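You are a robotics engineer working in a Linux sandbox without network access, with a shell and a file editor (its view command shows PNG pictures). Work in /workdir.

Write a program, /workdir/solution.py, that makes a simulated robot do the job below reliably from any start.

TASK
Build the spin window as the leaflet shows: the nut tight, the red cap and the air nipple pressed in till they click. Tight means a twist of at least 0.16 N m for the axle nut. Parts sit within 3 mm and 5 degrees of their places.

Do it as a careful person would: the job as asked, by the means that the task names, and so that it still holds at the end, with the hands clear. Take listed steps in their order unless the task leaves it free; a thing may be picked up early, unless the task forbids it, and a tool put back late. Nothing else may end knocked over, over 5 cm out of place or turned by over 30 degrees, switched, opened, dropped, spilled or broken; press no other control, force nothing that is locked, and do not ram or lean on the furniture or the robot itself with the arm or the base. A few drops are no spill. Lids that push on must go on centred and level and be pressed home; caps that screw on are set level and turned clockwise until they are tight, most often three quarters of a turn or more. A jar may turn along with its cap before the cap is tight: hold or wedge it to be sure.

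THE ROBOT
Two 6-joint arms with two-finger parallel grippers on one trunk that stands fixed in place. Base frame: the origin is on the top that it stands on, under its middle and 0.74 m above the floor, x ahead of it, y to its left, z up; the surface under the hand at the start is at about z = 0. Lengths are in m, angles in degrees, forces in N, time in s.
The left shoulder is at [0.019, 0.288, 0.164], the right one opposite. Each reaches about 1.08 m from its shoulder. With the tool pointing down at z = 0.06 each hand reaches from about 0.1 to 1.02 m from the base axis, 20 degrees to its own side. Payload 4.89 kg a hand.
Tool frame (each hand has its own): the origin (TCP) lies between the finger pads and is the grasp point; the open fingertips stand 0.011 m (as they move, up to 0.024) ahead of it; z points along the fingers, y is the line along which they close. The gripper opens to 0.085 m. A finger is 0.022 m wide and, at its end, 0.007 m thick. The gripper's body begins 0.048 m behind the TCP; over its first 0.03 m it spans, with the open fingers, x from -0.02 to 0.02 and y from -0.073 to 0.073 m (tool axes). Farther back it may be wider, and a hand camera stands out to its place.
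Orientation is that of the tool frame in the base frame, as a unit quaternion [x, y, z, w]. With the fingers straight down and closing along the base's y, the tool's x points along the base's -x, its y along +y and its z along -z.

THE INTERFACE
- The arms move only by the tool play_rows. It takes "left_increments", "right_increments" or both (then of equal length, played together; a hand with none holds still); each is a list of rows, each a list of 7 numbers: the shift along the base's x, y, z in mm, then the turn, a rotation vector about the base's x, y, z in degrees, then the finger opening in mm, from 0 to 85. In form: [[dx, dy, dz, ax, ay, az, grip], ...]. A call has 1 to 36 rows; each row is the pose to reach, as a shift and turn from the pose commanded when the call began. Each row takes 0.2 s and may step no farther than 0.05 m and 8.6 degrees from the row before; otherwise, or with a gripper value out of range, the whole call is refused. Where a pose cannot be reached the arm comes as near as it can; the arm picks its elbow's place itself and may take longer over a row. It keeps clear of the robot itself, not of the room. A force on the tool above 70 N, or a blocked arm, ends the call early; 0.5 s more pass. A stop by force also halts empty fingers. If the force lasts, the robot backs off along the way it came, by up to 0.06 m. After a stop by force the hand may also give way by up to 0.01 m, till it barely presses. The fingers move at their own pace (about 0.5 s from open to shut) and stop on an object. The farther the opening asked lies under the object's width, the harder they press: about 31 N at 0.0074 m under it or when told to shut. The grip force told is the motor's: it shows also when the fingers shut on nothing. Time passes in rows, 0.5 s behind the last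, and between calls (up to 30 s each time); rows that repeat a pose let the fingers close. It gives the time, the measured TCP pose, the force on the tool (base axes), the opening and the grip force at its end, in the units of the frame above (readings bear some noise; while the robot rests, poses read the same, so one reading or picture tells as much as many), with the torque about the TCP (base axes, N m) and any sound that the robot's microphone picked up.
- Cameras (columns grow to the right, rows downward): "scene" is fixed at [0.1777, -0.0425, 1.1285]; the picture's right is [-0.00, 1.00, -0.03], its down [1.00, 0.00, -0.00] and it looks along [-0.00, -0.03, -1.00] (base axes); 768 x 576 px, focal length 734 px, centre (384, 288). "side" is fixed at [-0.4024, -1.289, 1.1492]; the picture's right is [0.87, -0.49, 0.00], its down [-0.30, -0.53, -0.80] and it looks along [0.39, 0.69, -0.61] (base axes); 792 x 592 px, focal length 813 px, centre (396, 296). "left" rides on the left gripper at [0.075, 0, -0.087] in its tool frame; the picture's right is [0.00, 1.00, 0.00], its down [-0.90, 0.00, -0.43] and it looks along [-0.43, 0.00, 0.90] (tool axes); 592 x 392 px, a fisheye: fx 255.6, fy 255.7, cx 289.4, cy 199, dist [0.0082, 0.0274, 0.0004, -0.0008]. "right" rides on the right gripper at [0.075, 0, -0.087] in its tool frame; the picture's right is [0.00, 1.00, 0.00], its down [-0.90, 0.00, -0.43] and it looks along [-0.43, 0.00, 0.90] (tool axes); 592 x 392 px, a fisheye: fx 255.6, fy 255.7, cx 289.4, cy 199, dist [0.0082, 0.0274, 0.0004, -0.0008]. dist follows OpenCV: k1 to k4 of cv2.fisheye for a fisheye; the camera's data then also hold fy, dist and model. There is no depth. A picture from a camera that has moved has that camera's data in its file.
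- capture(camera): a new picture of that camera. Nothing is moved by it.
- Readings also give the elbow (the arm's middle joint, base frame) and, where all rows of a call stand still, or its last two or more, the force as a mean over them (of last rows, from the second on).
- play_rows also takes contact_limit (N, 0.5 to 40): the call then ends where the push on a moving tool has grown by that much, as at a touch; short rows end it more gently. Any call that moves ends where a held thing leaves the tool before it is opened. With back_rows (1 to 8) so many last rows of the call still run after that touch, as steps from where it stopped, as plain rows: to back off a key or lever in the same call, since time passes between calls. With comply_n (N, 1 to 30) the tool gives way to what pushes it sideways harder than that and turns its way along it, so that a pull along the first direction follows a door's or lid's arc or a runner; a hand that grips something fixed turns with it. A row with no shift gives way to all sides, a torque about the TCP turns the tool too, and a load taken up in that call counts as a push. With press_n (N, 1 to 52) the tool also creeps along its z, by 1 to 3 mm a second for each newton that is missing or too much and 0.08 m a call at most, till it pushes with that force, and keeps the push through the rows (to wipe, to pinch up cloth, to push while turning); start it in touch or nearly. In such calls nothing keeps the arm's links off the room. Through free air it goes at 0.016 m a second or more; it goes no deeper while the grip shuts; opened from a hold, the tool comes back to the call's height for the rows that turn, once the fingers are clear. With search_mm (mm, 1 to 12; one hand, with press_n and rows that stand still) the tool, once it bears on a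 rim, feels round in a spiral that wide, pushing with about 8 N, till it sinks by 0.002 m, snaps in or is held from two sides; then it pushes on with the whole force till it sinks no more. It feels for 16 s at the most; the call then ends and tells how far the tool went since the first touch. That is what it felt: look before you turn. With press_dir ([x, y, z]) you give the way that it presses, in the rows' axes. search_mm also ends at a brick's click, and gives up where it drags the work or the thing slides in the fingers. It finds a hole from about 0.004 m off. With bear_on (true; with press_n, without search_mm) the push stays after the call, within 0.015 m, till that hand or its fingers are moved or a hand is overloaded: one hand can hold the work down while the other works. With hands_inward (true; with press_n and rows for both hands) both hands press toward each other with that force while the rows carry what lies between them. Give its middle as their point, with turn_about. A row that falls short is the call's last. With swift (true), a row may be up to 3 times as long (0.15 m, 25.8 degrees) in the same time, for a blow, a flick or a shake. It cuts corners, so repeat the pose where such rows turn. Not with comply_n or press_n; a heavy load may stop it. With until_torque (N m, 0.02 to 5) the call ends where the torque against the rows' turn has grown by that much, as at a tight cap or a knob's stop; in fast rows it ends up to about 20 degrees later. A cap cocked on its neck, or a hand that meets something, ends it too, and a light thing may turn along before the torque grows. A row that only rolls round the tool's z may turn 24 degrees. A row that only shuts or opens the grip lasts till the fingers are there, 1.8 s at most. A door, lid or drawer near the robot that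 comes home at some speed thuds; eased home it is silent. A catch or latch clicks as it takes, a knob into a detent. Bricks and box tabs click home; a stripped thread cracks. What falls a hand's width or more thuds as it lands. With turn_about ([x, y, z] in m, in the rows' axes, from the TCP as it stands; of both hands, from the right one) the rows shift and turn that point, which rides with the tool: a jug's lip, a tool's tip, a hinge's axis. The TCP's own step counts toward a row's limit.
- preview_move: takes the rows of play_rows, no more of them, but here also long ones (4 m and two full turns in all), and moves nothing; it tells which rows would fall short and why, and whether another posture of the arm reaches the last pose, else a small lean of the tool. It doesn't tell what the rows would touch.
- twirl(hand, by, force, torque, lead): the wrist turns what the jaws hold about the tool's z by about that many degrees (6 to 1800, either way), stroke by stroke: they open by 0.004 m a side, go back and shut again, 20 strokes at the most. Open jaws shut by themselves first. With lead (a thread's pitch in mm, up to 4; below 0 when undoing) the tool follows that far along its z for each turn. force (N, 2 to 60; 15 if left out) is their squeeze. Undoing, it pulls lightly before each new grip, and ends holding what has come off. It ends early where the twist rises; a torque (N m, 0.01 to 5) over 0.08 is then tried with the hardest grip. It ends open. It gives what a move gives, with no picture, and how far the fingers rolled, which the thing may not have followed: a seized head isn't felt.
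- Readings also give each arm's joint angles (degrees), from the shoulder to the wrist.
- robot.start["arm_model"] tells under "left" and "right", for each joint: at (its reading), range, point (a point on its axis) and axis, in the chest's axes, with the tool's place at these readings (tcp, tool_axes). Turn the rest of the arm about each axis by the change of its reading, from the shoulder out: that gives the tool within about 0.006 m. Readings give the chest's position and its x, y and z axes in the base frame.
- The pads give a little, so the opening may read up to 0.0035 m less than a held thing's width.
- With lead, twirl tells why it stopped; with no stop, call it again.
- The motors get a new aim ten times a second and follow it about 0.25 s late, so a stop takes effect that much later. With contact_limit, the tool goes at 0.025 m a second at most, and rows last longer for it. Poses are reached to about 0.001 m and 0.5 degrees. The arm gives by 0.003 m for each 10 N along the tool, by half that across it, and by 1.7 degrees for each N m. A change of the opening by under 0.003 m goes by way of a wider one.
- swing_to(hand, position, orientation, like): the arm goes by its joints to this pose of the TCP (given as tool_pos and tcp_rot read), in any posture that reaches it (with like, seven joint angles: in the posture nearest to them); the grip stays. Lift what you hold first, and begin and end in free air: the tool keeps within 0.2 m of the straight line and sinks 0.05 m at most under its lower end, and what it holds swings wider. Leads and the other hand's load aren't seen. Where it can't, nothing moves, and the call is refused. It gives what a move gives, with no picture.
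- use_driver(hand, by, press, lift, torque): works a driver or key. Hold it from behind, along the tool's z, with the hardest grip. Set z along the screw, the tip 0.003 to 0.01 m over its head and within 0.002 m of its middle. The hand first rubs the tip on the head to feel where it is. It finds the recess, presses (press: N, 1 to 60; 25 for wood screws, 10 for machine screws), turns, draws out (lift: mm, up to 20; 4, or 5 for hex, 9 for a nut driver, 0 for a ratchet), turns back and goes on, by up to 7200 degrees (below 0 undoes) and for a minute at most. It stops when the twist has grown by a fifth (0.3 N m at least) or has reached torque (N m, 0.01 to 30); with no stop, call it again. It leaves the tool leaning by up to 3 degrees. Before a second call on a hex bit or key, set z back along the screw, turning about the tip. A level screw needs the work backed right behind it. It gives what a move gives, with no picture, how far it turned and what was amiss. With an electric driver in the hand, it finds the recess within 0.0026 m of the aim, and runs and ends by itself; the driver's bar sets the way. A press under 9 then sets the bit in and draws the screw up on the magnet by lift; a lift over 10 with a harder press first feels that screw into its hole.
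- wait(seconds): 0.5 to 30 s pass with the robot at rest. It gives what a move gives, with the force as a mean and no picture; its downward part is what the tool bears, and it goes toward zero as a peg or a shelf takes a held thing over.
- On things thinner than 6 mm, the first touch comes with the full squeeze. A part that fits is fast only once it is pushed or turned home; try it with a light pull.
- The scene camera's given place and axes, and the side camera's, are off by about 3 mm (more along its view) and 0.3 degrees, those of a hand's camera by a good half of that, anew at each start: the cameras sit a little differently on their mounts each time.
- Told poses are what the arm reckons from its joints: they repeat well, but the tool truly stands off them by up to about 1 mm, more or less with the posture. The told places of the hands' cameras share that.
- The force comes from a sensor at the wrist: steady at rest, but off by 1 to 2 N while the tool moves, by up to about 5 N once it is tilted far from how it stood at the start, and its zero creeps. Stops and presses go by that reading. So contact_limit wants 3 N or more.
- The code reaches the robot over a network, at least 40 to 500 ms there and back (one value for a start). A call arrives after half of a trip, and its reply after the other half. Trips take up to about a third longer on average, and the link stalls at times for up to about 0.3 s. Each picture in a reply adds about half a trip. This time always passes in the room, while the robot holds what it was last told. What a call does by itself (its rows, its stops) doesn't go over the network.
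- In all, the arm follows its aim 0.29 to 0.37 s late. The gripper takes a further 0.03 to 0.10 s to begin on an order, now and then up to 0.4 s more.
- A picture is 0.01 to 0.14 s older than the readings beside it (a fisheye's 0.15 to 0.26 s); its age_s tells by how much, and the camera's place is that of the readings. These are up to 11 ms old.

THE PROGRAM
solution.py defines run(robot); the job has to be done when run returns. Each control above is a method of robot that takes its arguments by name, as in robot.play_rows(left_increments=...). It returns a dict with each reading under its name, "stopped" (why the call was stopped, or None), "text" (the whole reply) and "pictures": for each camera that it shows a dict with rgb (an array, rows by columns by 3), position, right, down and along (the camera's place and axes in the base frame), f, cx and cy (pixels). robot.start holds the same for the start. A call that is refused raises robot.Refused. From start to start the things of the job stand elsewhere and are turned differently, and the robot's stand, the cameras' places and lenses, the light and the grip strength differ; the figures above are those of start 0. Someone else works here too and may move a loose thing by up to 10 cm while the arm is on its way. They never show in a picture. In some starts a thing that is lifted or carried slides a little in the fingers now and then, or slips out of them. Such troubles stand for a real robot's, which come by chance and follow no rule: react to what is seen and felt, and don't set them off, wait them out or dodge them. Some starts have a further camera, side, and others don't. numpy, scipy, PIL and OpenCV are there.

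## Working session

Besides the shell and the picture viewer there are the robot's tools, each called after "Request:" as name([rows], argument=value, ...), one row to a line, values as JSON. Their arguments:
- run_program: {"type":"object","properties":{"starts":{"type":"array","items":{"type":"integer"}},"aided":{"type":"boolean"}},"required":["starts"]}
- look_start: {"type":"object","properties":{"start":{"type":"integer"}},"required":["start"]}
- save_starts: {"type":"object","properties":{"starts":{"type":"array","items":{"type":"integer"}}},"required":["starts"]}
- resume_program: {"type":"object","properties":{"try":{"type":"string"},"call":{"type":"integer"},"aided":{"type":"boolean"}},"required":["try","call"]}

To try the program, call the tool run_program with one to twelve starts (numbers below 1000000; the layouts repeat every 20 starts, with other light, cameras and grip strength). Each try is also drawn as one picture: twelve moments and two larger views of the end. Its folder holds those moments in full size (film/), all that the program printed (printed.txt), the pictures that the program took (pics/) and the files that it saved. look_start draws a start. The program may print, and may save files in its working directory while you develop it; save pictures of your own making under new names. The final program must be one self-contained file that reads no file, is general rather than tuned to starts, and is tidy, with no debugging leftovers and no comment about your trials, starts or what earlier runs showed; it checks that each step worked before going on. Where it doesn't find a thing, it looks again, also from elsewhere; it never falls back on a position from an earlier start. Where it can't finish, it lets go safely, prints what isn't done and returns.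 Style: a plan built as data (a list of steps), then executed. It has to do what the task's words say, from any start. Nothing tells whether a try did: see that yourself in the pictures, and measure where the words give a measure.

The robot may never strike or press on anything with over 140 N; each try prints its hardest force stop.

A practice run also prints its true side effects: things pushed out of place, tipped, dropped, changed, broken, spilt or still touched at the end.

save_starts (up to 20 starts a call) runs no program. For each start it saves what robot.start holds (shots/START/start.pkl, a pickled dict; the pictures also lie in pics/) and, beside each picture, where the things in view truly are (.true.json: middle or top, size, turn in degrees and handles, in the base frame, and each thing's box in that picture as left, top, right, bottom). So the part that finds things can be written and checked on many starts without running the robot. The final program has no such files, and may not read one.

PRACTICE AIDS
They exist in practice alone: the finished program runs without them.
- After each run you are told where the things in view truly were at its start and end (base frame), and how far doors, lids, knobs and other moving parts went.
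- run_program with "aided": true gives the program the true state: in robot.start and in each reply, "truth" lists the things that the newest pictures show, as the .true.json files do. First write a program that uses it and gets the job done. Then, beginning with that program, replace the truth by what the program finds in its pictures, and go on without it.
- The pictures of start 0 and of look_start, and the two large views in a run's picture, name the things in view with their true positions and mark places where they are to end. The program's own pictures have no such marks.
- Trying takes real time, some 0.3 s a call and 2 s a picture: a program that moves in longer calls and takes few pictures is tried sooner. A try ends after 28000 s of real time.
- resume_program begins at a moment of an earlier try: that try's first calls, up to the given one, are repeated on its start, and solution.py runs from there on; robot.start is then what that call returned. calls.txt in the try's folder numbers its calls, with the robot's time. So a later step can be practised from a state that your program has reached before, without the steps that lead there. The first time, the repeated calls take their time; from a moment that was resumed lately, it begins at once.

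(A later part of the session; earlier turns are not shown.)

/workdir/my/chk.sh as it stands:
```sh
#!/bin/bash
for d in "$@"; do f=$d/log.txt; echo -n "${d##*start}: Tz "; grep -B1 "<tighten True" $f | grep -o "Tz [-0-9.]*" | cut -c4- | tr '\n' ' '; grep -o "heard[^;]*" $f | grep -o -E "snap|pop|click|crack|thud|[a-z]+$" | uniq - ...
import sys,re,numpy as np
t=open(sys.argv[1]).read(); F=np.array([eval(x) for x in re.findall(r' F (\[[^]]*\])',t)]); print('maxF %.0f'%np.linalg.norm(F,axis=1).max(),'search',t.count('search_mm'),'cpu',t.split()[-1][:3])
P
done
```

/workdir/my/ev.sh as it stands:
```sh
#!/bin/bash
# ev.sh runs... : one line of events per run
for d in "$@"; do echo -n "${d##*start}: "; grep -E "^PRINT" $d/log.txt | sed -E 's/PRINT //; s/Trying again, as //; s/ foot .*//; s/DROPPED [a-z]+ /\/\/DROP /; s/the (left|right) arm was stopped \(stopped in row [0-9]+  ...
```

Request:
run_program(starts=[143,146,150,151,152,155,157,159,140,141,144,147], aided=true)

```text
start 143: the program ran to its end; ended at 1480 s after 934 calls; force stops 0; side effects: none; picture: runs/019_start143/film.png
truly, at the start (base frame, m): window housing middle [0.334, -0.104, 0.036], turned -94.0 degrees; motor stator middle [0.393, 0.196, 0.015], turned -104.0 degrees; ball bearing middle [0.288, 0.078, 0.018], turned -93.0 degrees; bearing spacer middle [0.358, 0.074, 0.02], turned -93.0 degrees; ball bearing middle [0.291, 0.141, 0.018], turned -93.0 degrees; rotor middle [0.139, 0.14, 0.027], turned -59.0 degrees; glass disc middle [0.388, -0.293, 0.022], turned -89.0 degrees; guard ring middle [0.371, -0.496, 0.02], turned -96.0 degrees; axle nut middle [0.276, -0.249, 0.024], turned -108.0 degrees; hub cap middle [0.463, -0.108, 0.009], turned 135.0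 degrees; air nipple middle [0.217, -0.102, 0.021], turned 23.0 degrees; leaflet middle [0.638, -0.068, 0.133], turned -94.0 degrees; blue t-shirt middle [0.619, -0.493, 0.044], its own corners (two of the hem, then the upper outer ends) [[0.618, -0.37, 0.002], [0.626, -0.512, 0.001], [0.523, -0.391, 0.001], [0.676, -0.421, 0.001]], the middle of its top edge [0.585, -0.629, 0.005], 13% lying open; grey t-shirt middle [0.614, 0.302, 0.054], its own corners (two of the hem, then the upper outer ends) [[0.585, 0.214, 0.002], [0.603, 0.262, 0.001], [0.675, 0.199, 0.017], [0.657, 0.23, 0.005]], the middle of its top edge [0.619, 0.332, 0.098], 10% lying open; motor board middle [0.361, 0.134, 0.011], turned -93.0 degrees; glass board middle [0.339, -0.371, 0.01], turned -89.0 degrees
truly, at the end (base frame, m): window housing middle [0.334, -0.105, 0.036], turned -94.0 degrees; motor stator middle [0.335, -0.085, 0.019], turned -104.0 degrees; ball bearing middle [0.335, -0.085, 0.052], turned -119.0 degrees; bearing spacer middle [0.335, -0.085, 0.042], turned -119.0 degrees; ball bearing middle [0.335, -0.085, 0.032], turned -108.0 degrees; rotor middle [0.335, -0.085, 0.04], turned -118.0 degrees; glass disc middle [0.335, -0.085, 0.066], turned -124.0 degrees; guard ring middle [0.335, -0.084, 0.054], turned 24.0 degrees; axle nut middle [0.335, -0.085, 0.072], turned 172.0 degrees; hub cap middle [0.335, -0.085, 0.086], turned 3.0 degrees; air nipple middle [0.329, -0.178, 0.041], turned 165.0 degrees; glass board middle [0.339, -0.371, 0.01], turned -89.0 degrees; blue t-shirt middle [0.619, -0.493, 0.044], its own corners (two of the hem, then the upper outer ends) [[0.618, -0.37, 0.002], [0.626, -0.512, 0.001], [0.523, -0.391, 0.001], [0.676, -0.421, 0.001]],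 the middle of its top edge [0.585, -0.629, 0.005], 13% lying open
The spin window is built.

start 146: the program ran to its end; ended at 892 s after 616 calls; force stops 0; side effects: none; picture: runs/019_start146/film.png
truly, at the start (base frame, m): window housing middle [0.34, 0.061, 0.036], turned -87.0 degrees; motor stator middle [0.367, 0.423, 0.007], turned 66.0 degrees; ball bearing middle [0.285, 0.225, 0.018], turned -90.0 degrees; bearing spacer middle [0.355, 0.225, 0.02], turned -90.0 degrees; ball bearing middle [0.285, 0.288, 0.018], turned -90.0 degrees; rotor middle [0.208, 0.086, 0.027], turned 24.0 degrees; glass disc middle [0.167, -0.25, 0.012], turned 63.0 degrees; guard ring middle [0.351, -0.349, 0.02], turned -115.0 degrees; axle nut middle [0.493, 0.045, 0.016], turned 99.0 degrees; hub cap middle [0.23, -0.071, 0.014], turned -89.0 degrees; air nipple middle [0.169, 0.213, 0.021], turned 43.0 degrees; grey t-shirt middle [0.614, 0.452, 0.054], its own corners (two of the hem, then the upper outer ends) [[0.585, 0.364, 0.002], [0.603, 0.412, 0.001], [0.676, 0.349, 0.017], [0.657, 0.379, 0.005]], the middle of its top edge [0.619, 0.481, 0.098], 10% lying open; leaflet middle [0.648, 0.062, 0.133], turned -96.0 degrees; motor board middle [0.355, 0.285, 0.011], turned -90.0 degrees; blue t-shirt middle [0.619, -0.343, 0.044], its own corners (two of the hem, then the upper outer ends) [[0.618, -0.22, 0.002], [0.626, -0.362, 0.001], [0.523, -0.242, 0.001], [0.676, -0.272, 0.001]], the middle of its top edge [0.585, -0.48, 0.005], 13% lying open; glass board middle [0.328, -0.229, 0.01], turned -94.0 degrees
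truly, at the end (base frame, m): window housing middle [0.339, 0.061, 0.036], turned -87.0 degrees; motor stator middle [0.338, 0.081, 0.019], turned 145.0 degrees; ball bearing middle [0.338, 0.081, 0.032], turned -43.0 degrees; bearing spacer middle [0.338, 0.081, 0.042], turned -86.0 degrees; ball bearing middle [0.338, 0.081, 0.052], turned -121.0 degrees; rotor middle [0.338, 0.081, 0.04], turned -76.0 degrees; glass disc middle [0.338, 0.081, 0.066], turned 22.0 degrees; guard ring middle [0.338, 0.081, 0.054], turned 112.0 degrees; axle nut middle [0.338, 0.081, 0.072], turned 66.0 degrees; hub cap middle [0.338, 0.081, 0.086], turned -47.0 degrees; air nipple middle [0.344, -0.013, 0.041], turned 93.0 degrees; blue t-shirt middle [0.619, -0.343, 0.044], its own corners (two of the hem, then the upper outer ends) [[0.618, -0.22, 0.002], [0.626, -0.362, 0.001], [0.523, -0.242, 0.001], [0.676, -0.272, 0.001]], the middle of its top edge [0.585, -0.48, 0.005], 13% lying open; glass board middle [0.328, -0.229, 0.01], turned -94.0 degrees
The spin window is built.

start 150: the program ran to its end; ended at 939 s after 657 calls; force stops 0; side effects: none; picture: runs/019_start150/film.png
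truly, at the start (base frame, m): window housing middle [0.321, -0.101, 0.036], turned 88.0 degrees; motor stator middle [0.347, 0.221, 0.015], turned 26.0 degrees; ball bearing middle [0.299, 0.064, 0.018], turned -87.0 degrees; bearing spacer middle [0.369, 0.068, 0.02], turned -87.0 degrees; ball bearing middle [0.296, 0.127, 0.018], turned -87.0 degrees; rotor middle [0.214, 0.198, 0.027], turned -171.0 degrees; glass disc middle [0.246, -0.446, 0.016], turned 96.0 degrees; guard ring middle [0.395, -0.437, 0.02], turned -90.0 degrees; axle nut middle [0.438, -0.312, 0.024], turned 171.0 degrees; hub cap middle [0.148, -0.247, 0.009], turned -18.0 degrees; air nipple middle [0.445, -0.019, 0.021], turned -154.0 degrees; leaflet middle [0.653, -0.126, 0.133], turned -87.0 degrees; blue t-shirt middle [0.619, -0.493, 0.044], its own corners (two of the hem, then the upper outer ends) [[0.618, -0.37, 0.002], [0.626, -0.512, 0.001], [0.523, -0.391, 0.001], [0.676, -0.421, 0.001]], the middle of its top edge [0.585, -0.629, 0.005], 13% lying open; motor board middle [0.366, 0.128, 0.011], turned -87.0 degrees; grey t-shirt middle [0.614, 0.302, 0.054], its own corners (two of the hem, then the upper outer ends) [[0.585, 0.214, 0.002], [0.603, 0.262, 0.001], [0.675, 0.199, 0.017], [0.657, 0.23, 0.005]], the middle of its top edge [0.619, 0.332, 0.098], 10% lying open; glass board middle [0.355, -0.373, 0.01], turned -90.0 degrees
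truly, at the end (base frame, m): window housing middle [0.321, -0.101, 0.036], turned 88.0 degrees; motor stator middle [0.321, -0.121, 0.019], turned -6.0 degrees; ball bearing middle [0.32, -0.121, 0.052], turned -48.0 degrees; bearing spacer middle [0.32, -0.121, 0.042], turned -122.0 degrees; ball bearing middle [0.32, -0.121, 0.032], turned -62.0 degrees; rotor middle [0.32, -0.121, 0.04], turned -127.0 degrees; glass disc middle [0.32, -0.121, 0.066], turned 101.0 degrees; guard ring middle [0.32, -0.121, 0.054], turned -113.0 degrees; axle nut middle [0.32, -0.121, 0.072], turned -149.0 degrees; hub cap middle [0.32, -0.121, 0.087], turned -40.0 degrees; air nipple middle [0.324, -0.027, 0.041], turned -121.0 degrees; glass board middle [0.355, -0.373, 0.01], turned -90.0 degrees; blue t-shirt middle [0.619, -0.493, 0.044], its own corners (two of the hem, then the upper outer ends) [[0.618, -0.37, 0.002], [0.626, -0.512, 0.001], [0.523, -0.391, 0.001], [0.676, -0.421, 0.001]], the middle of its top edge [0.585, -0.629, 0.005], 13% lying open; leaflet middle [0.653, -0.126, 0.133], turned -87.0 degrees
The spin window is built.

start 151: the program ran to its end; ended at 1245 s after 790 calls; force stops 0; side effects: none; picture: runs/019_start151/film.png
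truly, at the start (base frame, m): window housing middle [0.292, -0.004, 0.036], turned -161.0 degrees; motor stator middle [0.228, 0.389, 0.007], turned 113.0 degrees; ball bearing middle [0.243, 0.199, 0.018], turned -95.0 degrees; bearing spacer middle [0.313, 0.193, 0.02], turned -95.0 degrees; ball bearing middle [0.248, 0.262, 0.018], turned -95.0 degrees; rotor middle [0.126, 0.185, 0.027], turned 169.0 degrees; glass disc middle [0.366, -0.186, 0.022], turned -90.0 degrees; guard ring middle [0.346, -0.37, 0.02], turned -23.0 degrees; axle nut middle [0.2, -0.317, 0.024], turned 0.0 degrees; hub cap middle [0.15, -0.149, 0.009], turned -44.0 degrees; air nipple middle [0.341, 0.344, 0.029], turned -69.0 degrees; grey t-shirt middle [0.564, 0.402, 0.054], its own corners (two of the hem, then the upper outer ends) [[0.535, 0.314, 0.002], [0.553, 0.362, 0.001], [0.626, 0.299, 0.017], [0.607, 0.329, 0.005]], the middle of its top edge [0.569, 0.431, 0.098], 10% lying open; leaflet middle [0.592, 0.008, 0.133], turned -93.0 degrees; blue t-shirt middle [0.569, -0.393, 0.044], its own corners (two of the hem, then the upper outer ends) [[0.568, -0.27, 0.002], [0.576, -0.412, 0.001], [0.473, -0.292, 0.001], [0.626, -0.322, 0.001]], the middle of its top edge [0.535, -0.53, 0.005], 13% lying open; motor board middle [0.318, 0.253, 0.011], turned -95.0 degrees; glass board middle [0.316, -0.264, 0.01], turned -90.0 degrees
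truly, at the end (base frame, m): window housing middle [0.295, -0.01, 0.036], turned -163.0 degrees; motor stator middle [0.314, -0.004, 0.019], turned 15.0 degrees; ball bearing middle [0.314, -0.004, 0.032], turned -122.0 degrees; bearing spacer middle [0.314, -0.004, 0.042], turned -175.0 degrees; ball bearing middle [0.314, -0.004, 0.052], turned -115.0 degrees; rotor middle [0.314, -0.004, 0.04], turned -152.0 degrees; glass disc middle [0.314, -0.004, 0.066], turned -112.0 degrees; guard ring middle [0.314, -0.005, 0.054], turned -150.0 degrees; axle nut middle [0.314, -0.004, 0.072], turned 11.0 degrees; hub cap middle [0.314, -0.004, 0.086], turned -93.0 degrees; air nipple middle [0.224, -0.031, 0.041], turned -52.0 degrees; grey t-shirt middle [0.564, 0.402, 0.054], its own corners (two of the hem, then the upper outer ends) [[0.535, 0.314, 0.002], [0.553, 0.362, 0.001], [0.626, 0.299, 0.017], [0.607, 0.329, 0.005]], the middle of its top edge [0.569, 0.431, 0.098], 10% lying open; motor board middle [0.318, 0.253, 0.011], turned -95.0 degrees
The spin window is built.

start 152: the program ran to its end; ended at 1742 s after 1153 calls; force stops 0; side effects: none; picture: runs/019_start152/film.png
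truly, at the start (base frame, m): window housing middle [0.312, 0.058, 0.036], turned 154.0 degrees; motor stator middle [0.296, 0.432, 0.007], turned 23.0 degrees; ball bearing middle [0.235, 0.225, 0.018], turned -90.0 degrees; bearing spacer middle [0.305, 0.225, 0.02], turned -90.0 degrees; ball bearing middle [0.235, 0.288, 0.018], turned -90.0 degrees; rotor middle [0.415, 0.379, 0.033], turned -139.0 degrees; glass disc middle [0.179, -0.284, 0.016], turned -13.0 degrees; guard ring middle [0.345, -0.253, 0.02], turned -94.0 degrees; axle nut middle [0.116, 0.131, 0.016], turned -124.0 degrees; hub cap middle [0.172, -0.111, 0.014], turned 56.0 degrees; air nipple middle [0.151, 0.226, 0.021], turned 137.0 degrees; leaflet middle [0.589, 0.031, 0.133], turned -90.0 degrees; grey t-shirt middle [0.564, 0.452, 0.054], its own corners (two of the hem, then the upper outer ends) [[0.535, 0.364, 0.002], [0.553, 0.412, 0.001], [0.626, 0.349, 0.017], [0.607, 0.379, 0.005]], the middle of its top edge [0.569, 0.481, 0.098], 10% lying open; collet board middle [0.495, 0.425, 0.709], turned -90.0 degrees; motor board middle [0.305, 0.285, 0.011], turned -90.0 degrees; glass board middle [0.3, -0.227, 0.01], turned -92.0 degrees
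truly, at the end (base frame, m): window housing middle [0.312, 0.058, 0.036], turned 154.0 degrees; motor stator middle [0.329, 0.049, 0.019], turned 23.0 degrees; ball bearing middle [0.33, 0.049, 0.032], turned -121.0 degrees; bearing spacer middle [0.329, 0.049, 0.042], turned 139.0 degrees; ball bearing middle [0.33, 0.049, 0.052], turned -67.0 degrees; rotor middle [0.329, 0.049, 0.04], turned -66.0 degrees; glass disc middle [0.329, 0.049, 0.066], turned -14.0 degrees; guard ring middle [0.332, 0.019, 0.062], turned -15.0 degrees; axle nut middle [0.33, 0.049, 0.072], turned -148.0 degrees; hub cap middle [0.33, 0.049, 0.086], turned 125.0 degrees; air nipple middle [0.151, 0.226, 0.021], turned 137.0 degrees; grey t-shirt middle [0.564, 0.452, 0.054], its own corners (two of the hem, then the upper outer ends) [[0.535, 0.364, 0.002], [0.553, 0.412, 0.001], [0.626, 0.349, 0.016], [0.607, 0.379, 0.005]], the middle of its top edge [0.569, 0.481, 0.098], 10% lying open; motor board middle [0.305, 0.285, 0.011], turned -90.0 degrees; collet board middle [0.495, 0.425, 0.709], turned -90.0 degrees
Stopping, as the guard ring was not found.
Not fitted: guard ring, air nipple.

start 155: the program ran to its end; ended at 1234 s after 823 calls; force stops 0; side effects: none; picture: runs/019_start155/film.png
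truly, at the start (base frame, m): window housing middle [0.276, -0.006, 0.036], turned -81.0 degrees; motor stator middle [0.365, 0.334, 0.015], turned -54.0 degrees; ball bearing middle [0.235, 0.175, 0.018], turned -90.0 degrees; bearing spacer middle [0.305, 0.175, 0.02], turned -90.0 degrees; ball bearing middle [0.235, 0.238, 0.018], turned -90.0 degrees; rotor middle [0.242, 0.329, 0.035], turned -177.0 degrees; glass disc middle [0.349, -0.201, 0.022], turned -90.0 degrees; guard ring middle [0.321, -0.421, 0.02], turned 25.0 degrees; axle nut middle [0.433, 0.029, 0.016], turned -36.0 degrees; hub cap middle [0.1, -0.054, 0.009], turned 49.0 degrees; air nipple middle [0.379, 0.131, 0.021], turned -13.0 degrees; leaflet middle [0.599, 0.041, 0.133], turned -90.0 degrees; grey t-shirt middle [0.564, 0.402, 0.054], its own corners (two of the hem, then the upper outer ends) [[0.535, 0.314, 0.002], [0.553, 0.362, 0.001], [0.626, 0.299, 0.017], [0.607, 0.329, 0.005]], the middle of its top edge [0.569, 0.431, 0.098], 10% lying open; motor board middle [0.305, 0.235, 0.011], turned -90.0 degrees; blue t-shirt middle [0.569, -0.393, 0.044], its own corners (two of the hem, then the upper outer ends) [[0.568, -0.27, 0.002], [0.576, -0.412, 0.001], [0.473, -0.292, 0.001], [0.626, -0.322, 0.001]], the middle of its top edge [0.535, -0.53, 0.005], 13% lying open; glass board middle [0.299, -0.279, 0.01], turned -90.0 degrees
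truly, at the end (base frame, m): window housing middle [0.276, -0.007, 0.036], turned -81.0 degrees; motor stator middle [0.273, 0.013, 0.019], turned -46.0 degrees; ball bearing middle [0.273, 0.013, 0.052], turned -167.0 degrees; bearing spacer middle [0.273, 0.013, 0.042], turned 149.0 degrees; ball bearing middle [0.273, 0.013, 0.032], turned -102.0 degrees; rotor middle [0.273, 0.013, 0.04], turned -141.0 degrees; glass disc middle [0.273, 0.013, 0.066], turned -82.0 degrees; guard ring middle [0.273, 0.012, 0.054], turned -142.0 degrees; axle nut middle [0.273, 0.013, 0.072], turned -4.0 degrees; hub cap middle [0.273, 0.013, 0.087], turned -70.0 degrees; air nipple middle [0.288, -0.08, 0.041], turned -106.0 degrees; blue t-shirt middle [0.569, -0.393, 0.044], its own corners (two of the hem, then the upper outer ends) [[0.568, -0.27, 0.002], [0.576, -0.412, 0.001], [0.473, -0.292, 0.001], [0.626, -0.322, 0.001]], the middle of its top edge [0.535, -0.53, 0.005], 13% lying open; glass board middle [0.299, -0.279, 0.01], turned -90.0 degrees
The spin window is built.

start 157: the program ran to its end; ended at 1288 s after 790 calls; force stops 0; side effects: none; picture: runs/019_start157/film.png
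truly, at the start (base frame, m): window housing middle [0.3, -0.001, 0.036], turned 10.0 degrees; motor stator middle [0.167, 0.269, 0.011], turned -137.0 degrees; ball bearing middle [0.237, 0.196, 0.018], turned -91.0 degrees; bearing spacer middle [0.307, 0.195, 0.02], turned -91.0 degrees; ball bearing middle [0.238, 0.259, 0.018], turned -91.0 degrees; rotor middle [0.383, 0.308, 0.035], turned 125.0 degrees; glass disc middle [0.354, -0.206, 0.022], turned -90.0 degrees; guard ring middle [0.275, -0.385, 0.02], turned 77.0 degrees; axle nut middle [0.194, -0.182, 0.024], turned -7.0 degrees; hub cap middle [0.109, -0.135, 0.009], turned 143.0 degrees; air nipple middle [0.303, 0.273, 0.029], turned 93.0 degrees; leaflet middle [0.593, 0.033, 0.133], turned -89.0 degrees; grey t-shirt middle [0.564, 0.402, 0.054], its own corners (two of the hem, then the upper outer ends) [[0.535, 0.314, 0.002], [0.553, 0.362, 0.001], [0.626, 0.299, 0.017], [0.607, 0.329, 0.005]], the middle of its top edge [0.569, 0.431, 0.098], 10% lying open; blue t-shirt middle [0.569, -0.393, 0.044], its own corners (two of the hem, then the upper outer ends) [[0.568, -0.27, 0.002], [0.576, -0.412, 0.001], [0.473, -0.292, 0.001], [0.626, -0.322, 0.001]], the middle of its top edge [0.535, -0.53, 0.005], 13% lying open; glass board middle [0.305, -0.284, 0.01], turned -90.0 degrees
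truly, at the end (base frame, m): window housing middle [0.3, -0.001, 0.036], turned 11.0 degrees; motor stator middle [0.28, -0.005, 0.019], turned -97.0 degrees; ball bearing middle [0.28, -0.005, 0.052], turned -109.0 degrees; bearing spacer middle [0.28, -0.005, 0.042], turned -65.0 degrees; ball bearing middle [0.28, -0.005, 0.032], turned -57.0 degrees; rotor middle [0.28, -0.005, 0.04], turned -153.0 degrees; glass disc middle [0.28, -0.005, 0.066], turned -77.0 degrees; guard ring middle [0.28, -0.005, 0.054], turned -171.0 degrees; hub cap middle [0.28, -0.005, 0.086], turned 179.0 degrees; air nipple middle [0.373, 0.012, 0.041], turned 106.0 degrees; grey t-shirt middle [0.564, 0.402, 0.054], its own corners (two of the hem, then the upper outer ends) [[0.535, 0.314, 0.002], [0.553, 0.362, 0.001], [0.626, 0.299, 0.017], [0.607, 0.329, 0.005]], the middle of its top edge [0.569, 0.431, 0.098], 10% lying open; motor board middle [0.308, 0.255, 0.011], turned -91.0 degrees
The spin window is built.

start 159: the program ran to its end; ended at 1020 s after 717 calls; force stops 0; side effects: none; picture: runs/019_start159/film.png
truly, at the start (base frame, m): window housing middle [0.235, -0.02, 0.036], turned -13.0 degrees; motor stator middle [0.16, 0.291, 0.007], turned 117.0 degrees; ball bearing middle [0.245, 0.184, 0.018], turned -89.0 degrees; bearing spacer middle [0.315, 0.186, 0.02], turned -89.0 degrees; ball bearing middle [0.244, 0.247, 0.018], turned -89.0 degrees; rotor middle [0.095, 0.161, 0.027], turned -32.0 degrees; glass disc middle [0.355, -0.192, 0.022], turned -90.0 degrees; guard ring middle [0.311, -0.395, 0.02], turned -83.0 degrees; axle nut middle [0.06, -0.234, 0.016], turned 97.0 degrees; hub cap middle [0.458, 0.048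, 0.009], turned -74.0 degrees; air nipple middle [0.401, 0.114, 0.021], turned -4.0 degrees; blue t-shirt middle [0.569, -0.393, 0.044], its own corners (two of the hem, then the upper outer ends) [[0.568, -0.27, 0.002], [0.576, -0.412, 0.001], [0.473, -0.292, 0.001], [0.626, -0.322, 0.001]], the middle of its top edge [0.535, -0.53, 0.005], 13% lying open; grey t-shirt middle [0.564, 0.402, 0.054], its own corners (two of the hem, then the upper outer ends) [[0.535, 0.314, 0.002], [0.553, 0.362, 0.001], [0.626, 0.299, 0.017], [0.607, 0.329, 0.005]], the middle of its top edge [0.569, 0.431, 0.098], 10% lying open; leaflet middle [0.611, -0.04, 0.133], turned -91.0 degrees; glass board middle [0.305, -0.27, 0.01], turned -90.0 degrees; motor board middle [0.314, 0.246, 0.011], turned -89.0 degrees
truly, at the end (base frame, m): window housing middle [0.235, -0.021, 0.036], turned -13.0 degrees; motor stator middle [0.215, -0.016, 0.019], turned -177.0 degrees; ball bearing middle [0.216, -0.016, 0.052], turned -109.0 degrees; bearing spacer middle [0.215, -0.016, 0.042], turned -118.0 degrees; ball bearing middle [0.216, -0.016, 0.032], turned -100.0 degrees; rotor middle [0.215, -0.016, 0.04], turned -44.0 degrees; glass disc middle [0.215, -0.016, 0.066], turned -158.0 degrees; guard ring middle [0.215, -0.016, 0.054], turned 135.0 degrees; axle nut middle [0.215, -0.016, 0.072], turned 91.0 degrees; hub cap middle [0.215, -0.016, 0.086], turned -59.0 degrees; air nipple middle [0.307, -0.037, 0.041], turned 68.0 degrees; blue t-shirt middle [0.569, -0.393, 0.044], its own corners (two of the hem, then the upper outer ends) [[0.568, -0.27, 0.002], [0.576, -0.412, 0.001], [0.473, -0.292, 0.001], [0.626, -0.322, 0.001]], the middle of its top edge [0.535, -0.53, 0.005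], 13% lying open; glass board middle [0.305, -0.27, 0.01], turned -90.0 degrees
The spin window is built.

start 140: the program ran to its end; ended at 1443 s after 816 calls; force stops 0; side effects: none; picture: runs/019_start140/film.png
truly, at the start (base frame, m): window housing middle [0.272, -0.034, 0.036], turned -167.0 degrees; motor stator middle [0.089, 0.082, 0.007], turned -155.0 degrees; ball bearing middle [0.185, 0.125, 0.018], turned -90.0 degrees; bearing spacer middle [0.255, 0.125, 0.02], turned -90.0 degrees; ball bearing middle [0.185, 0.188, 0.018], turned -90.0 degrees; rotor middle [0.295, 0.363, 0.027], turned 38.0 degrees; glass disc middle [0.319, -0.247, 0.022], turned -93.0 degrees; guard ring middle [0.242, -0.45, 0.02], turned -124.0 degrees; axle nut middle [0.183, -0.2, 0.024], turned 44.0 degrees; hub cap middle [0.056, -0.16, 0.009], turned -66.0 degrees; air nipple middle [0.062, -0.061, 0.021], turned -80.0 degrees; leaflet middle [0.557, -0.079, 0.133], turned -86.0 degrees; grey t-shirt middle [0.514, 0.352, 0.054], its own corners (two of the hem, then the upper outer ends) [[0.485, 0.264, 0.002], [0.503, 0.312, 0.001], [0.576, 0.249, 0.017], [0.557, 0.279, 0.005]], the middle of its top edge [0.519, 0.381, 0.098], 10% lying open; blue t-shirt middle [0.519, -0.443, 0.044], its own corners (two of the hem, then the upper outer ends) [[0.518, -0.32, 0.002], [0.526, -0.462, 0.001], [0.423, -0.342, 0.001], [0.576, -0.372, 0.001]], the middle of its top edge [0.485, -0.58, 0.005], 13% lying open; end mill board middle [0.445, -0.395, 0.717], turned -90.0 degrees; glass board middle [0.265, -0.322, 0.01], turned -93.0 degrees
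truly, at the end (base frame, m): window housing middle [0.272, -0.034, 0.036], turned -167.0 degrees; motor stator middle [0.292, -0.03, 0.019], turned -51.0 degrees; ball bearing middle [0.292, -0.03, 0.032], turned -114.0 degrees; bearing spacer middle [0.292, -0.03, 0.042], turned -118.0 degrees; ball bearing middle [0.292, -0.03, 0.052], turned -120.0 degrees; rotor middle [0.292, -0.03, 0.04], turned 2.0 degrees; glass disc middle [0.292, -0.03, 0.066], turned -56.0 degrees; guard ring middle [0.292, -0.03, 0.054], turned -72.0 degrees; axle nut middle [0.292, -0.03, 0.072], turned 74.0 degrees; hub cap middle [0.292, -0.03, 0.086], turned -61.0 degrees; air nipple middle [0.2, -0.05, 0.041], turned -162.0 degrees; blue t-shirt middle [0.519, -0.443, 0.044], its own corners (two of the hem, then the upper outer ends) [[0.518, -0.32, 0.002], [0.526, -0.462, 0.001], [0.423, -0.342, 0.001], [0.576, -0.372, 0.001]], the middle of its top edge [0.485, -0.58, 0.005], 13% lying open; glass board middle [0.265, -0.322, 0.01], turned -93.0 degrees; leaflet middle [0.557, -0.079, 0.133], turned -86.0 degrees; end mill board middle [0.445, -0.395, 0.717], turned -90.0 degrees
The spin window is built.

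start 141: the program ran to its end; ended at 1354 s after 853 calls; force stops 0; side effects: none; picture: runs/019_start141/film.png
truly, at the start (base frame, m): window housing middle [0.168, -0.132, 0.036], turned -174.0 degrees; motor stator middle [0.407, 0.099, 0.015], turned 178.0 degrees; ball bearing middle [0.235, 0.025, 0.018], turned -90.0 degrees; bearing spacer middle [0.305, 0.025, 0.02], turned -90.0 degrees; ball bearing middle [0.235, 0.088, 0.018], turned -90.0 degrees; rotor middle [0.281, 0.203, 0.032], turned 30.0 degrees; glass disc middle [0.371, -0.236, 0.011], turned -149.0 degrees; guard ring middle [0.363, -0.563, 0.019], turned -9.0 degrees; axle nut middle [0.404, -0.438, 0.024], turned 124.0 degrees; hub cap middle [0.151, -0.269, 0.009], turned 16.0 degrees; air nipple middle [0.178, 0.128, 0.021], turned 95.0 degrees; leaflet middle [0.574, -0.109, 0.133], turned -93.0 degrees; blue t-shirt middle [0.569, -0.543, 0.044], its own corners (two of the hem, then the upper outer ends) [[0.568, -0.42, 0.002], [0.576, -0.562, 0.001], [0.473, -0.441, 0.001], [0.626, -0.471, 0.001]], the middle of its top edge [0.535, -0.679, 0.005], 13% lying open; motor board middle [0.305, 0.085, 0.011], turned -90.0 degrees; grey t-shirt middle [0.564, 0.252, 0.054], its own corners (two of the hem, then the upper outer ends) [[0.535, 0.164, 0.002], [0.553, 0.212, 0.001], [0.625, 0.149, 0.017], [0.607, 0.18, 0.005]], the middle of its top edge [0.569, 0.282, 0.098], 10% lying open; glass board middle [0.305, -0.42, 0.01], turned -90.0 degrees
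truly, at the end (base frame, m): window housing middle [0.168, -0.133, 0.036], turned -174.0 degrees; motor stator middle [0.188, -0.131, 0.019], turned -158.0 degrees; ball bearing middle [0.188, -0.131, 0.052], turned 180.0 degrees; bearing spacer middle [0.188, -0.131, 0.042], turned -120.0 degrees; ball bearing middle [0.188, -0.131, 0.032], turned -122.0 degrees; rotor middle [0.188, -0.131, 0.04], turned 10.0 degrees; glass disc middle [0.188, -0.13, 0.066], turned -103.0 degrees; guard ring middle [0.188, -0.131, 0.054], turned 178.0 degrees; axle nut middle [0.188, -0.131, 0.072], turned 122.0 degrees; hub cap middle [0.188, -0.131, 0.086], turned 42.0 degrees; air nipple middle [0.095, -0.141, 0.041], turned 3.0 degrees; glass board middle [0.305, -0.42, 0.01], turned -90.0 degrees; blue t-shirt middle [0.569, -0.543, 0.044], its own corners (two of the hem, then the upper outer ends) [[0.568, -0.42, 0.002], [0.576, -0.562, 0.001], [0.473, -0.441, 0.001], [0.626, -0.471, 0.001]], the middle of its top edge [0.535, -0.679, 0.005], 13% lying open; leaflet middle [0.574, -0.109, 0.133], turned -93.0 degrees
The spin window is built.

start 144: the program ran to its end; ended at 1157 s after 739 calls; force stops 0; side effects: none; picture: runs/019_start144/film.png
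truly, at the start (base frame, m): window housing middle [0.332, -0.049, 0.036], turned 96.0 degrees; motor stator middle [0.192, 0.172, 0.007], turned -5.0 degrees; ball bearing middle [0.285, 0.125, 0.018], turned -90.0 degrees; bearing spacer middle [0.355, 0.125, 0.02], turned -90.0 degrees; ball bearing middle [0.285, 0.188, 0.018], turned -90.0 degrees; rotor middle [0.484, 0.095, 0.032], turned 173.0 degrees; glass disc middle [0.339, -0.269, 0.018], turned 109.0 degrees; guard ring middle [0.402, -0.427, 0.02], turned -80.0 degrees; axle nut middle [0.181, -0.257, 0.016], turned 22.0 degrees; hub cap middle [0.46, -0.054, 0.009], turned -108.0 degrees; air nipple middle [0.226, 0.116, 0.021], turned -41.0 degrees; blue t-shirt middle [0.619, -0.443, 0.044], its own corners (two of the hem, then the upper outer ends) [[0.618, -0.32, 0.002], [0.626, -0.462, 0.001], [0.523, -0.341, 0.001], [0.676, -0.371, 0.001]], the middle of its top edge [0.585, -0.579, 0.005], 13% lying open; grey t-shirt middle [0.614, 0.352, 0.054], its own corners (two of the hem, then the upper outer ends) [[0.585, 0.264, 0.002], [0.603, 0.312, 0.001], [0.675, 0.249, 0.017], [0.657, 0.28, 0.005]], the middle of its top edge [0.619, 0.382, 0.098], 10% lying open; leaflet middle [0.634, -0.029, 0.133], turned -89.0 degrees; glass board middle [0.355, -0.32, 0.01], turned -90.0 degrees; motor board middle [0.355, 0.185, 0.011], turned -90.0 degrees
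truly, at the end (base frame, m): window housing middle [0.332, -0.049, 0.036], turned 96.0 degrees; motor stator middle [0.334, -0.069, 0.019], turned -34.0 degrees; ball bearing middle [0.334, -0.069, 0.032], turned -121.0 degrees; bearing spacer middle [0.334, -0.069, 0.042], turned -104.0 degrees; ball bearing middle [0.334, -0.069, 0.052], turned -89.0 degrees; rotor middle [0.334, -0.069, 0.04], turned 15.0 degrees; glass disc middle [0.334, -0.069, 0.066], turned 122.0 degrees; guard ring middle [0.333, -0.069, 0.054], turned 157.0 degrees; axle nut middle [0.334, -0.069, 0.072], turned 2.0 degrees; hub cap middle [0.334, -0.069, 0.086], turned 120.0 degrees; air nipple middle [0.325, 0.025, 0.041], turned -93.0 degrees; glass board middle [0.355, -0.32, 0.01], turned -90.0 degrees; blue t-shirt middle [0.619, -0.443, 0.044], its own corners (two of the hem, then the upper outer ends) [[0.618, -0.32, 0.002], [0.626, -0.462, 0.001], [0.523, -0.341, 0.001], [0.676, -0.371, 0.001]], the middle of its top edge [0.585, -0.579, 0.005], 13% lying open
The spin window is built.

start 147: the program ran to its end; ended at 1566 s after 987 calls; force stops 0; side effects: none; picture: runs/019_start147/film.png
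truly, at the start (base frame, m): window housing middle [0.327, 0.014, 0.036], turned -26.0 degrees; motor stator middle [0.174, 0.316, 0.012], turned 50.0 degrees; ball bearing middle [0.235, 0.175, 0.018], turned -90.0 degrees; bearing spacer middle [0.305, 0.175, 0.02], turned -90.0 degrees; ball bearing middle [0.235, 0.238, 0.018], turned -90.0 degrees; rotor middle [0.299, 0.403, 0.027], turned 58.0 degrees; glass disc middle [0.36, -0.186, 0.022], turned -96.0 degrees; guard ring middle [0.256, -0.35, 0.02], turned 119.0 degrees; axle nut middle [0.175, -0.18, 0.016], turned -123.0 degrees; hub cap middle [0.173, -0.116, 0.009], turned -154.0 degrees; air nipple middle [0.424, 0.166, 0.029], turned 120.0 degrees; leaflet middle [0.582, -0.001, 0.133], turned -89.0 degrees; grey t-shirt middle [0.564, 0.402, 0.054], its own corners (two of the hem, then the upper outer ends) [[0.535, 0.314, 0.002], [0.553, 0.362, 0.001], [0.626, 0.299, 0.017], [0.607, 0.329, 0.005]], the middle of its top edge [0.569, 0.431, 0.098], 10% lying open; blue t-shirt middle [0.569, -0.393, 0.044], its own corners (two of the hem, then the upper outer ends) [[0.568, -0.27, 0.002], [0.576, -0.412, 0.001], [0.473, -0.292, 0.001], [0.626, -0.322, 0.001]], the middle of its top edge [0.535, -0.53, 0.005], 13% lying open; glass board middle [0.302, -0.258, 0.01], turned -96.0 degrees; motor board middle [0.305, 0.235, 0.011], turned -90.0 degrees
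truly, at the end (base frame, m): window housing middle [0.327, 0.014, 0.036], turned -26.0 degrees; motor stator middle [0.309, 0.023, 0.019], turned 81.0 degrees; ball bearing middle [0.309, 0.024, 0.052], turned -120.0 degrees; bearing spacer middle [0.309, 0.023, 0.042], turned -54.0 degrees; ball bearing middle [0.309, 0.023, 0.032], turned -113.0 degrees; rotor middle [0.309, 0.023, 0.04], turned 10.0 degrees; glass disc middle [0.309, 0.023, 0.066], turned -148.0 degrees; guard ring middle [0.309, 0.023, 0.054], turned -149.0 degrees; axle nut middle [0.309, 0.023, 0.072], turned -116.0 degrees; hub cap middle [0.309, 0.023, 0.086], turned -111.0 degrees; air nipple middle [0.393, -0.019, 0.041], turned 60.0 degrees; blue t-shirt middle [0.569, -0.393, 0.044], its own corners (two of the hem, then the upper outer ends) [[0.568, -0.27, 0.002], [0.576, -0.412, 0.001], [0.473, -0.292, 0.001], [0.626, -0.322, 0.001]], the middle of its top edge [0.535, -0.53, 0.005], 13% lying open; glass board middle [0.302, -0.258, 0.01], turned -96.0 degrees; end mill board middle [0.495, -0.345, 0.717], turned -90.0 degrees
The spin window is built.
```

```bash
cd /workdir; mkdir -p my/old5; cp src/* my/old5/ 2>/dev/null; my/chk.sh runs/019_*; ls runs/019_start152; wc -l src/*
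```

```text
140: Tz 0.28 1snap 1thud 1snap 1touch 0 maxF 14 search 1 cpu 122
141: Tz 0.29 2snap 1touch 1pop 1snap 1touch 0 maxF 8 search 2 cpu 120
143: Tz 0.26 1snap 1thud 1snap 1touch 0 maxF 14 search 1 cpu 138
144: Tz 0.26 2thud 1snap 1thud 1snap 0 maxF 10 search 0 cpu 98.
146: Tz 0.3 2snap 1touch 0 maxF 12 search 1 cpu 73.
147: Tz 0.3 1thud 1tool 2snap 1touch 0 maxF 14 search 2 cpu 181
150: Tz 0.28 2snap 1touch 0 maxF 5 search 1 cpu 78.
151: Tz 0.29 1snap 1thud 1snap 0 maxF 14 search 1 cpu 114
152: Tz 0.27 1snap 0 maxF 13 search 1 cpu 239
155: Tz 0.29 1snap 1thud 1snap 1sides 0 maxF 9 search 3 cpu 122
157: Tz 0.31 1thud 1snap 1thud 1snap 1touch 0 maxF 13 search 2 cpu 119
159: Tz 0.29 1snap 1thud 1snap 1touch 0 maxF 13 search 2 cpu 92.
calls.txt
film
film.png
log.txt
pics
printed.txt
solution.py
views.pkl
  159 src/a_head.py
  225 src/b_shapes.py
  238 src/c_vision.py
  134 src/c_w_find.py
  207 src/d_motion.py
   35 src/dev_collect.py
   19 src/dev_drop.py
   47 src/dev_rec.py
   37 src/dev_run.py
  192 src/e_bench.py
  247 src/f_pick.py
  225 src/g_build.py
   57 src/h_plan.py
 1822 total
```

```bash
cd /workdir; my/ev.sh runs/019_start152 | cut -c1-220 | tail -40
```

```text
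152: //DROP spacer,empty,moved,2x empty,the part slipped out of the fingers,moved,empty,has to be put down and taken anew,the part slipped out of the fingers,moved,DROPPED rotor,empty,moved,the part slipped out of the fi
```

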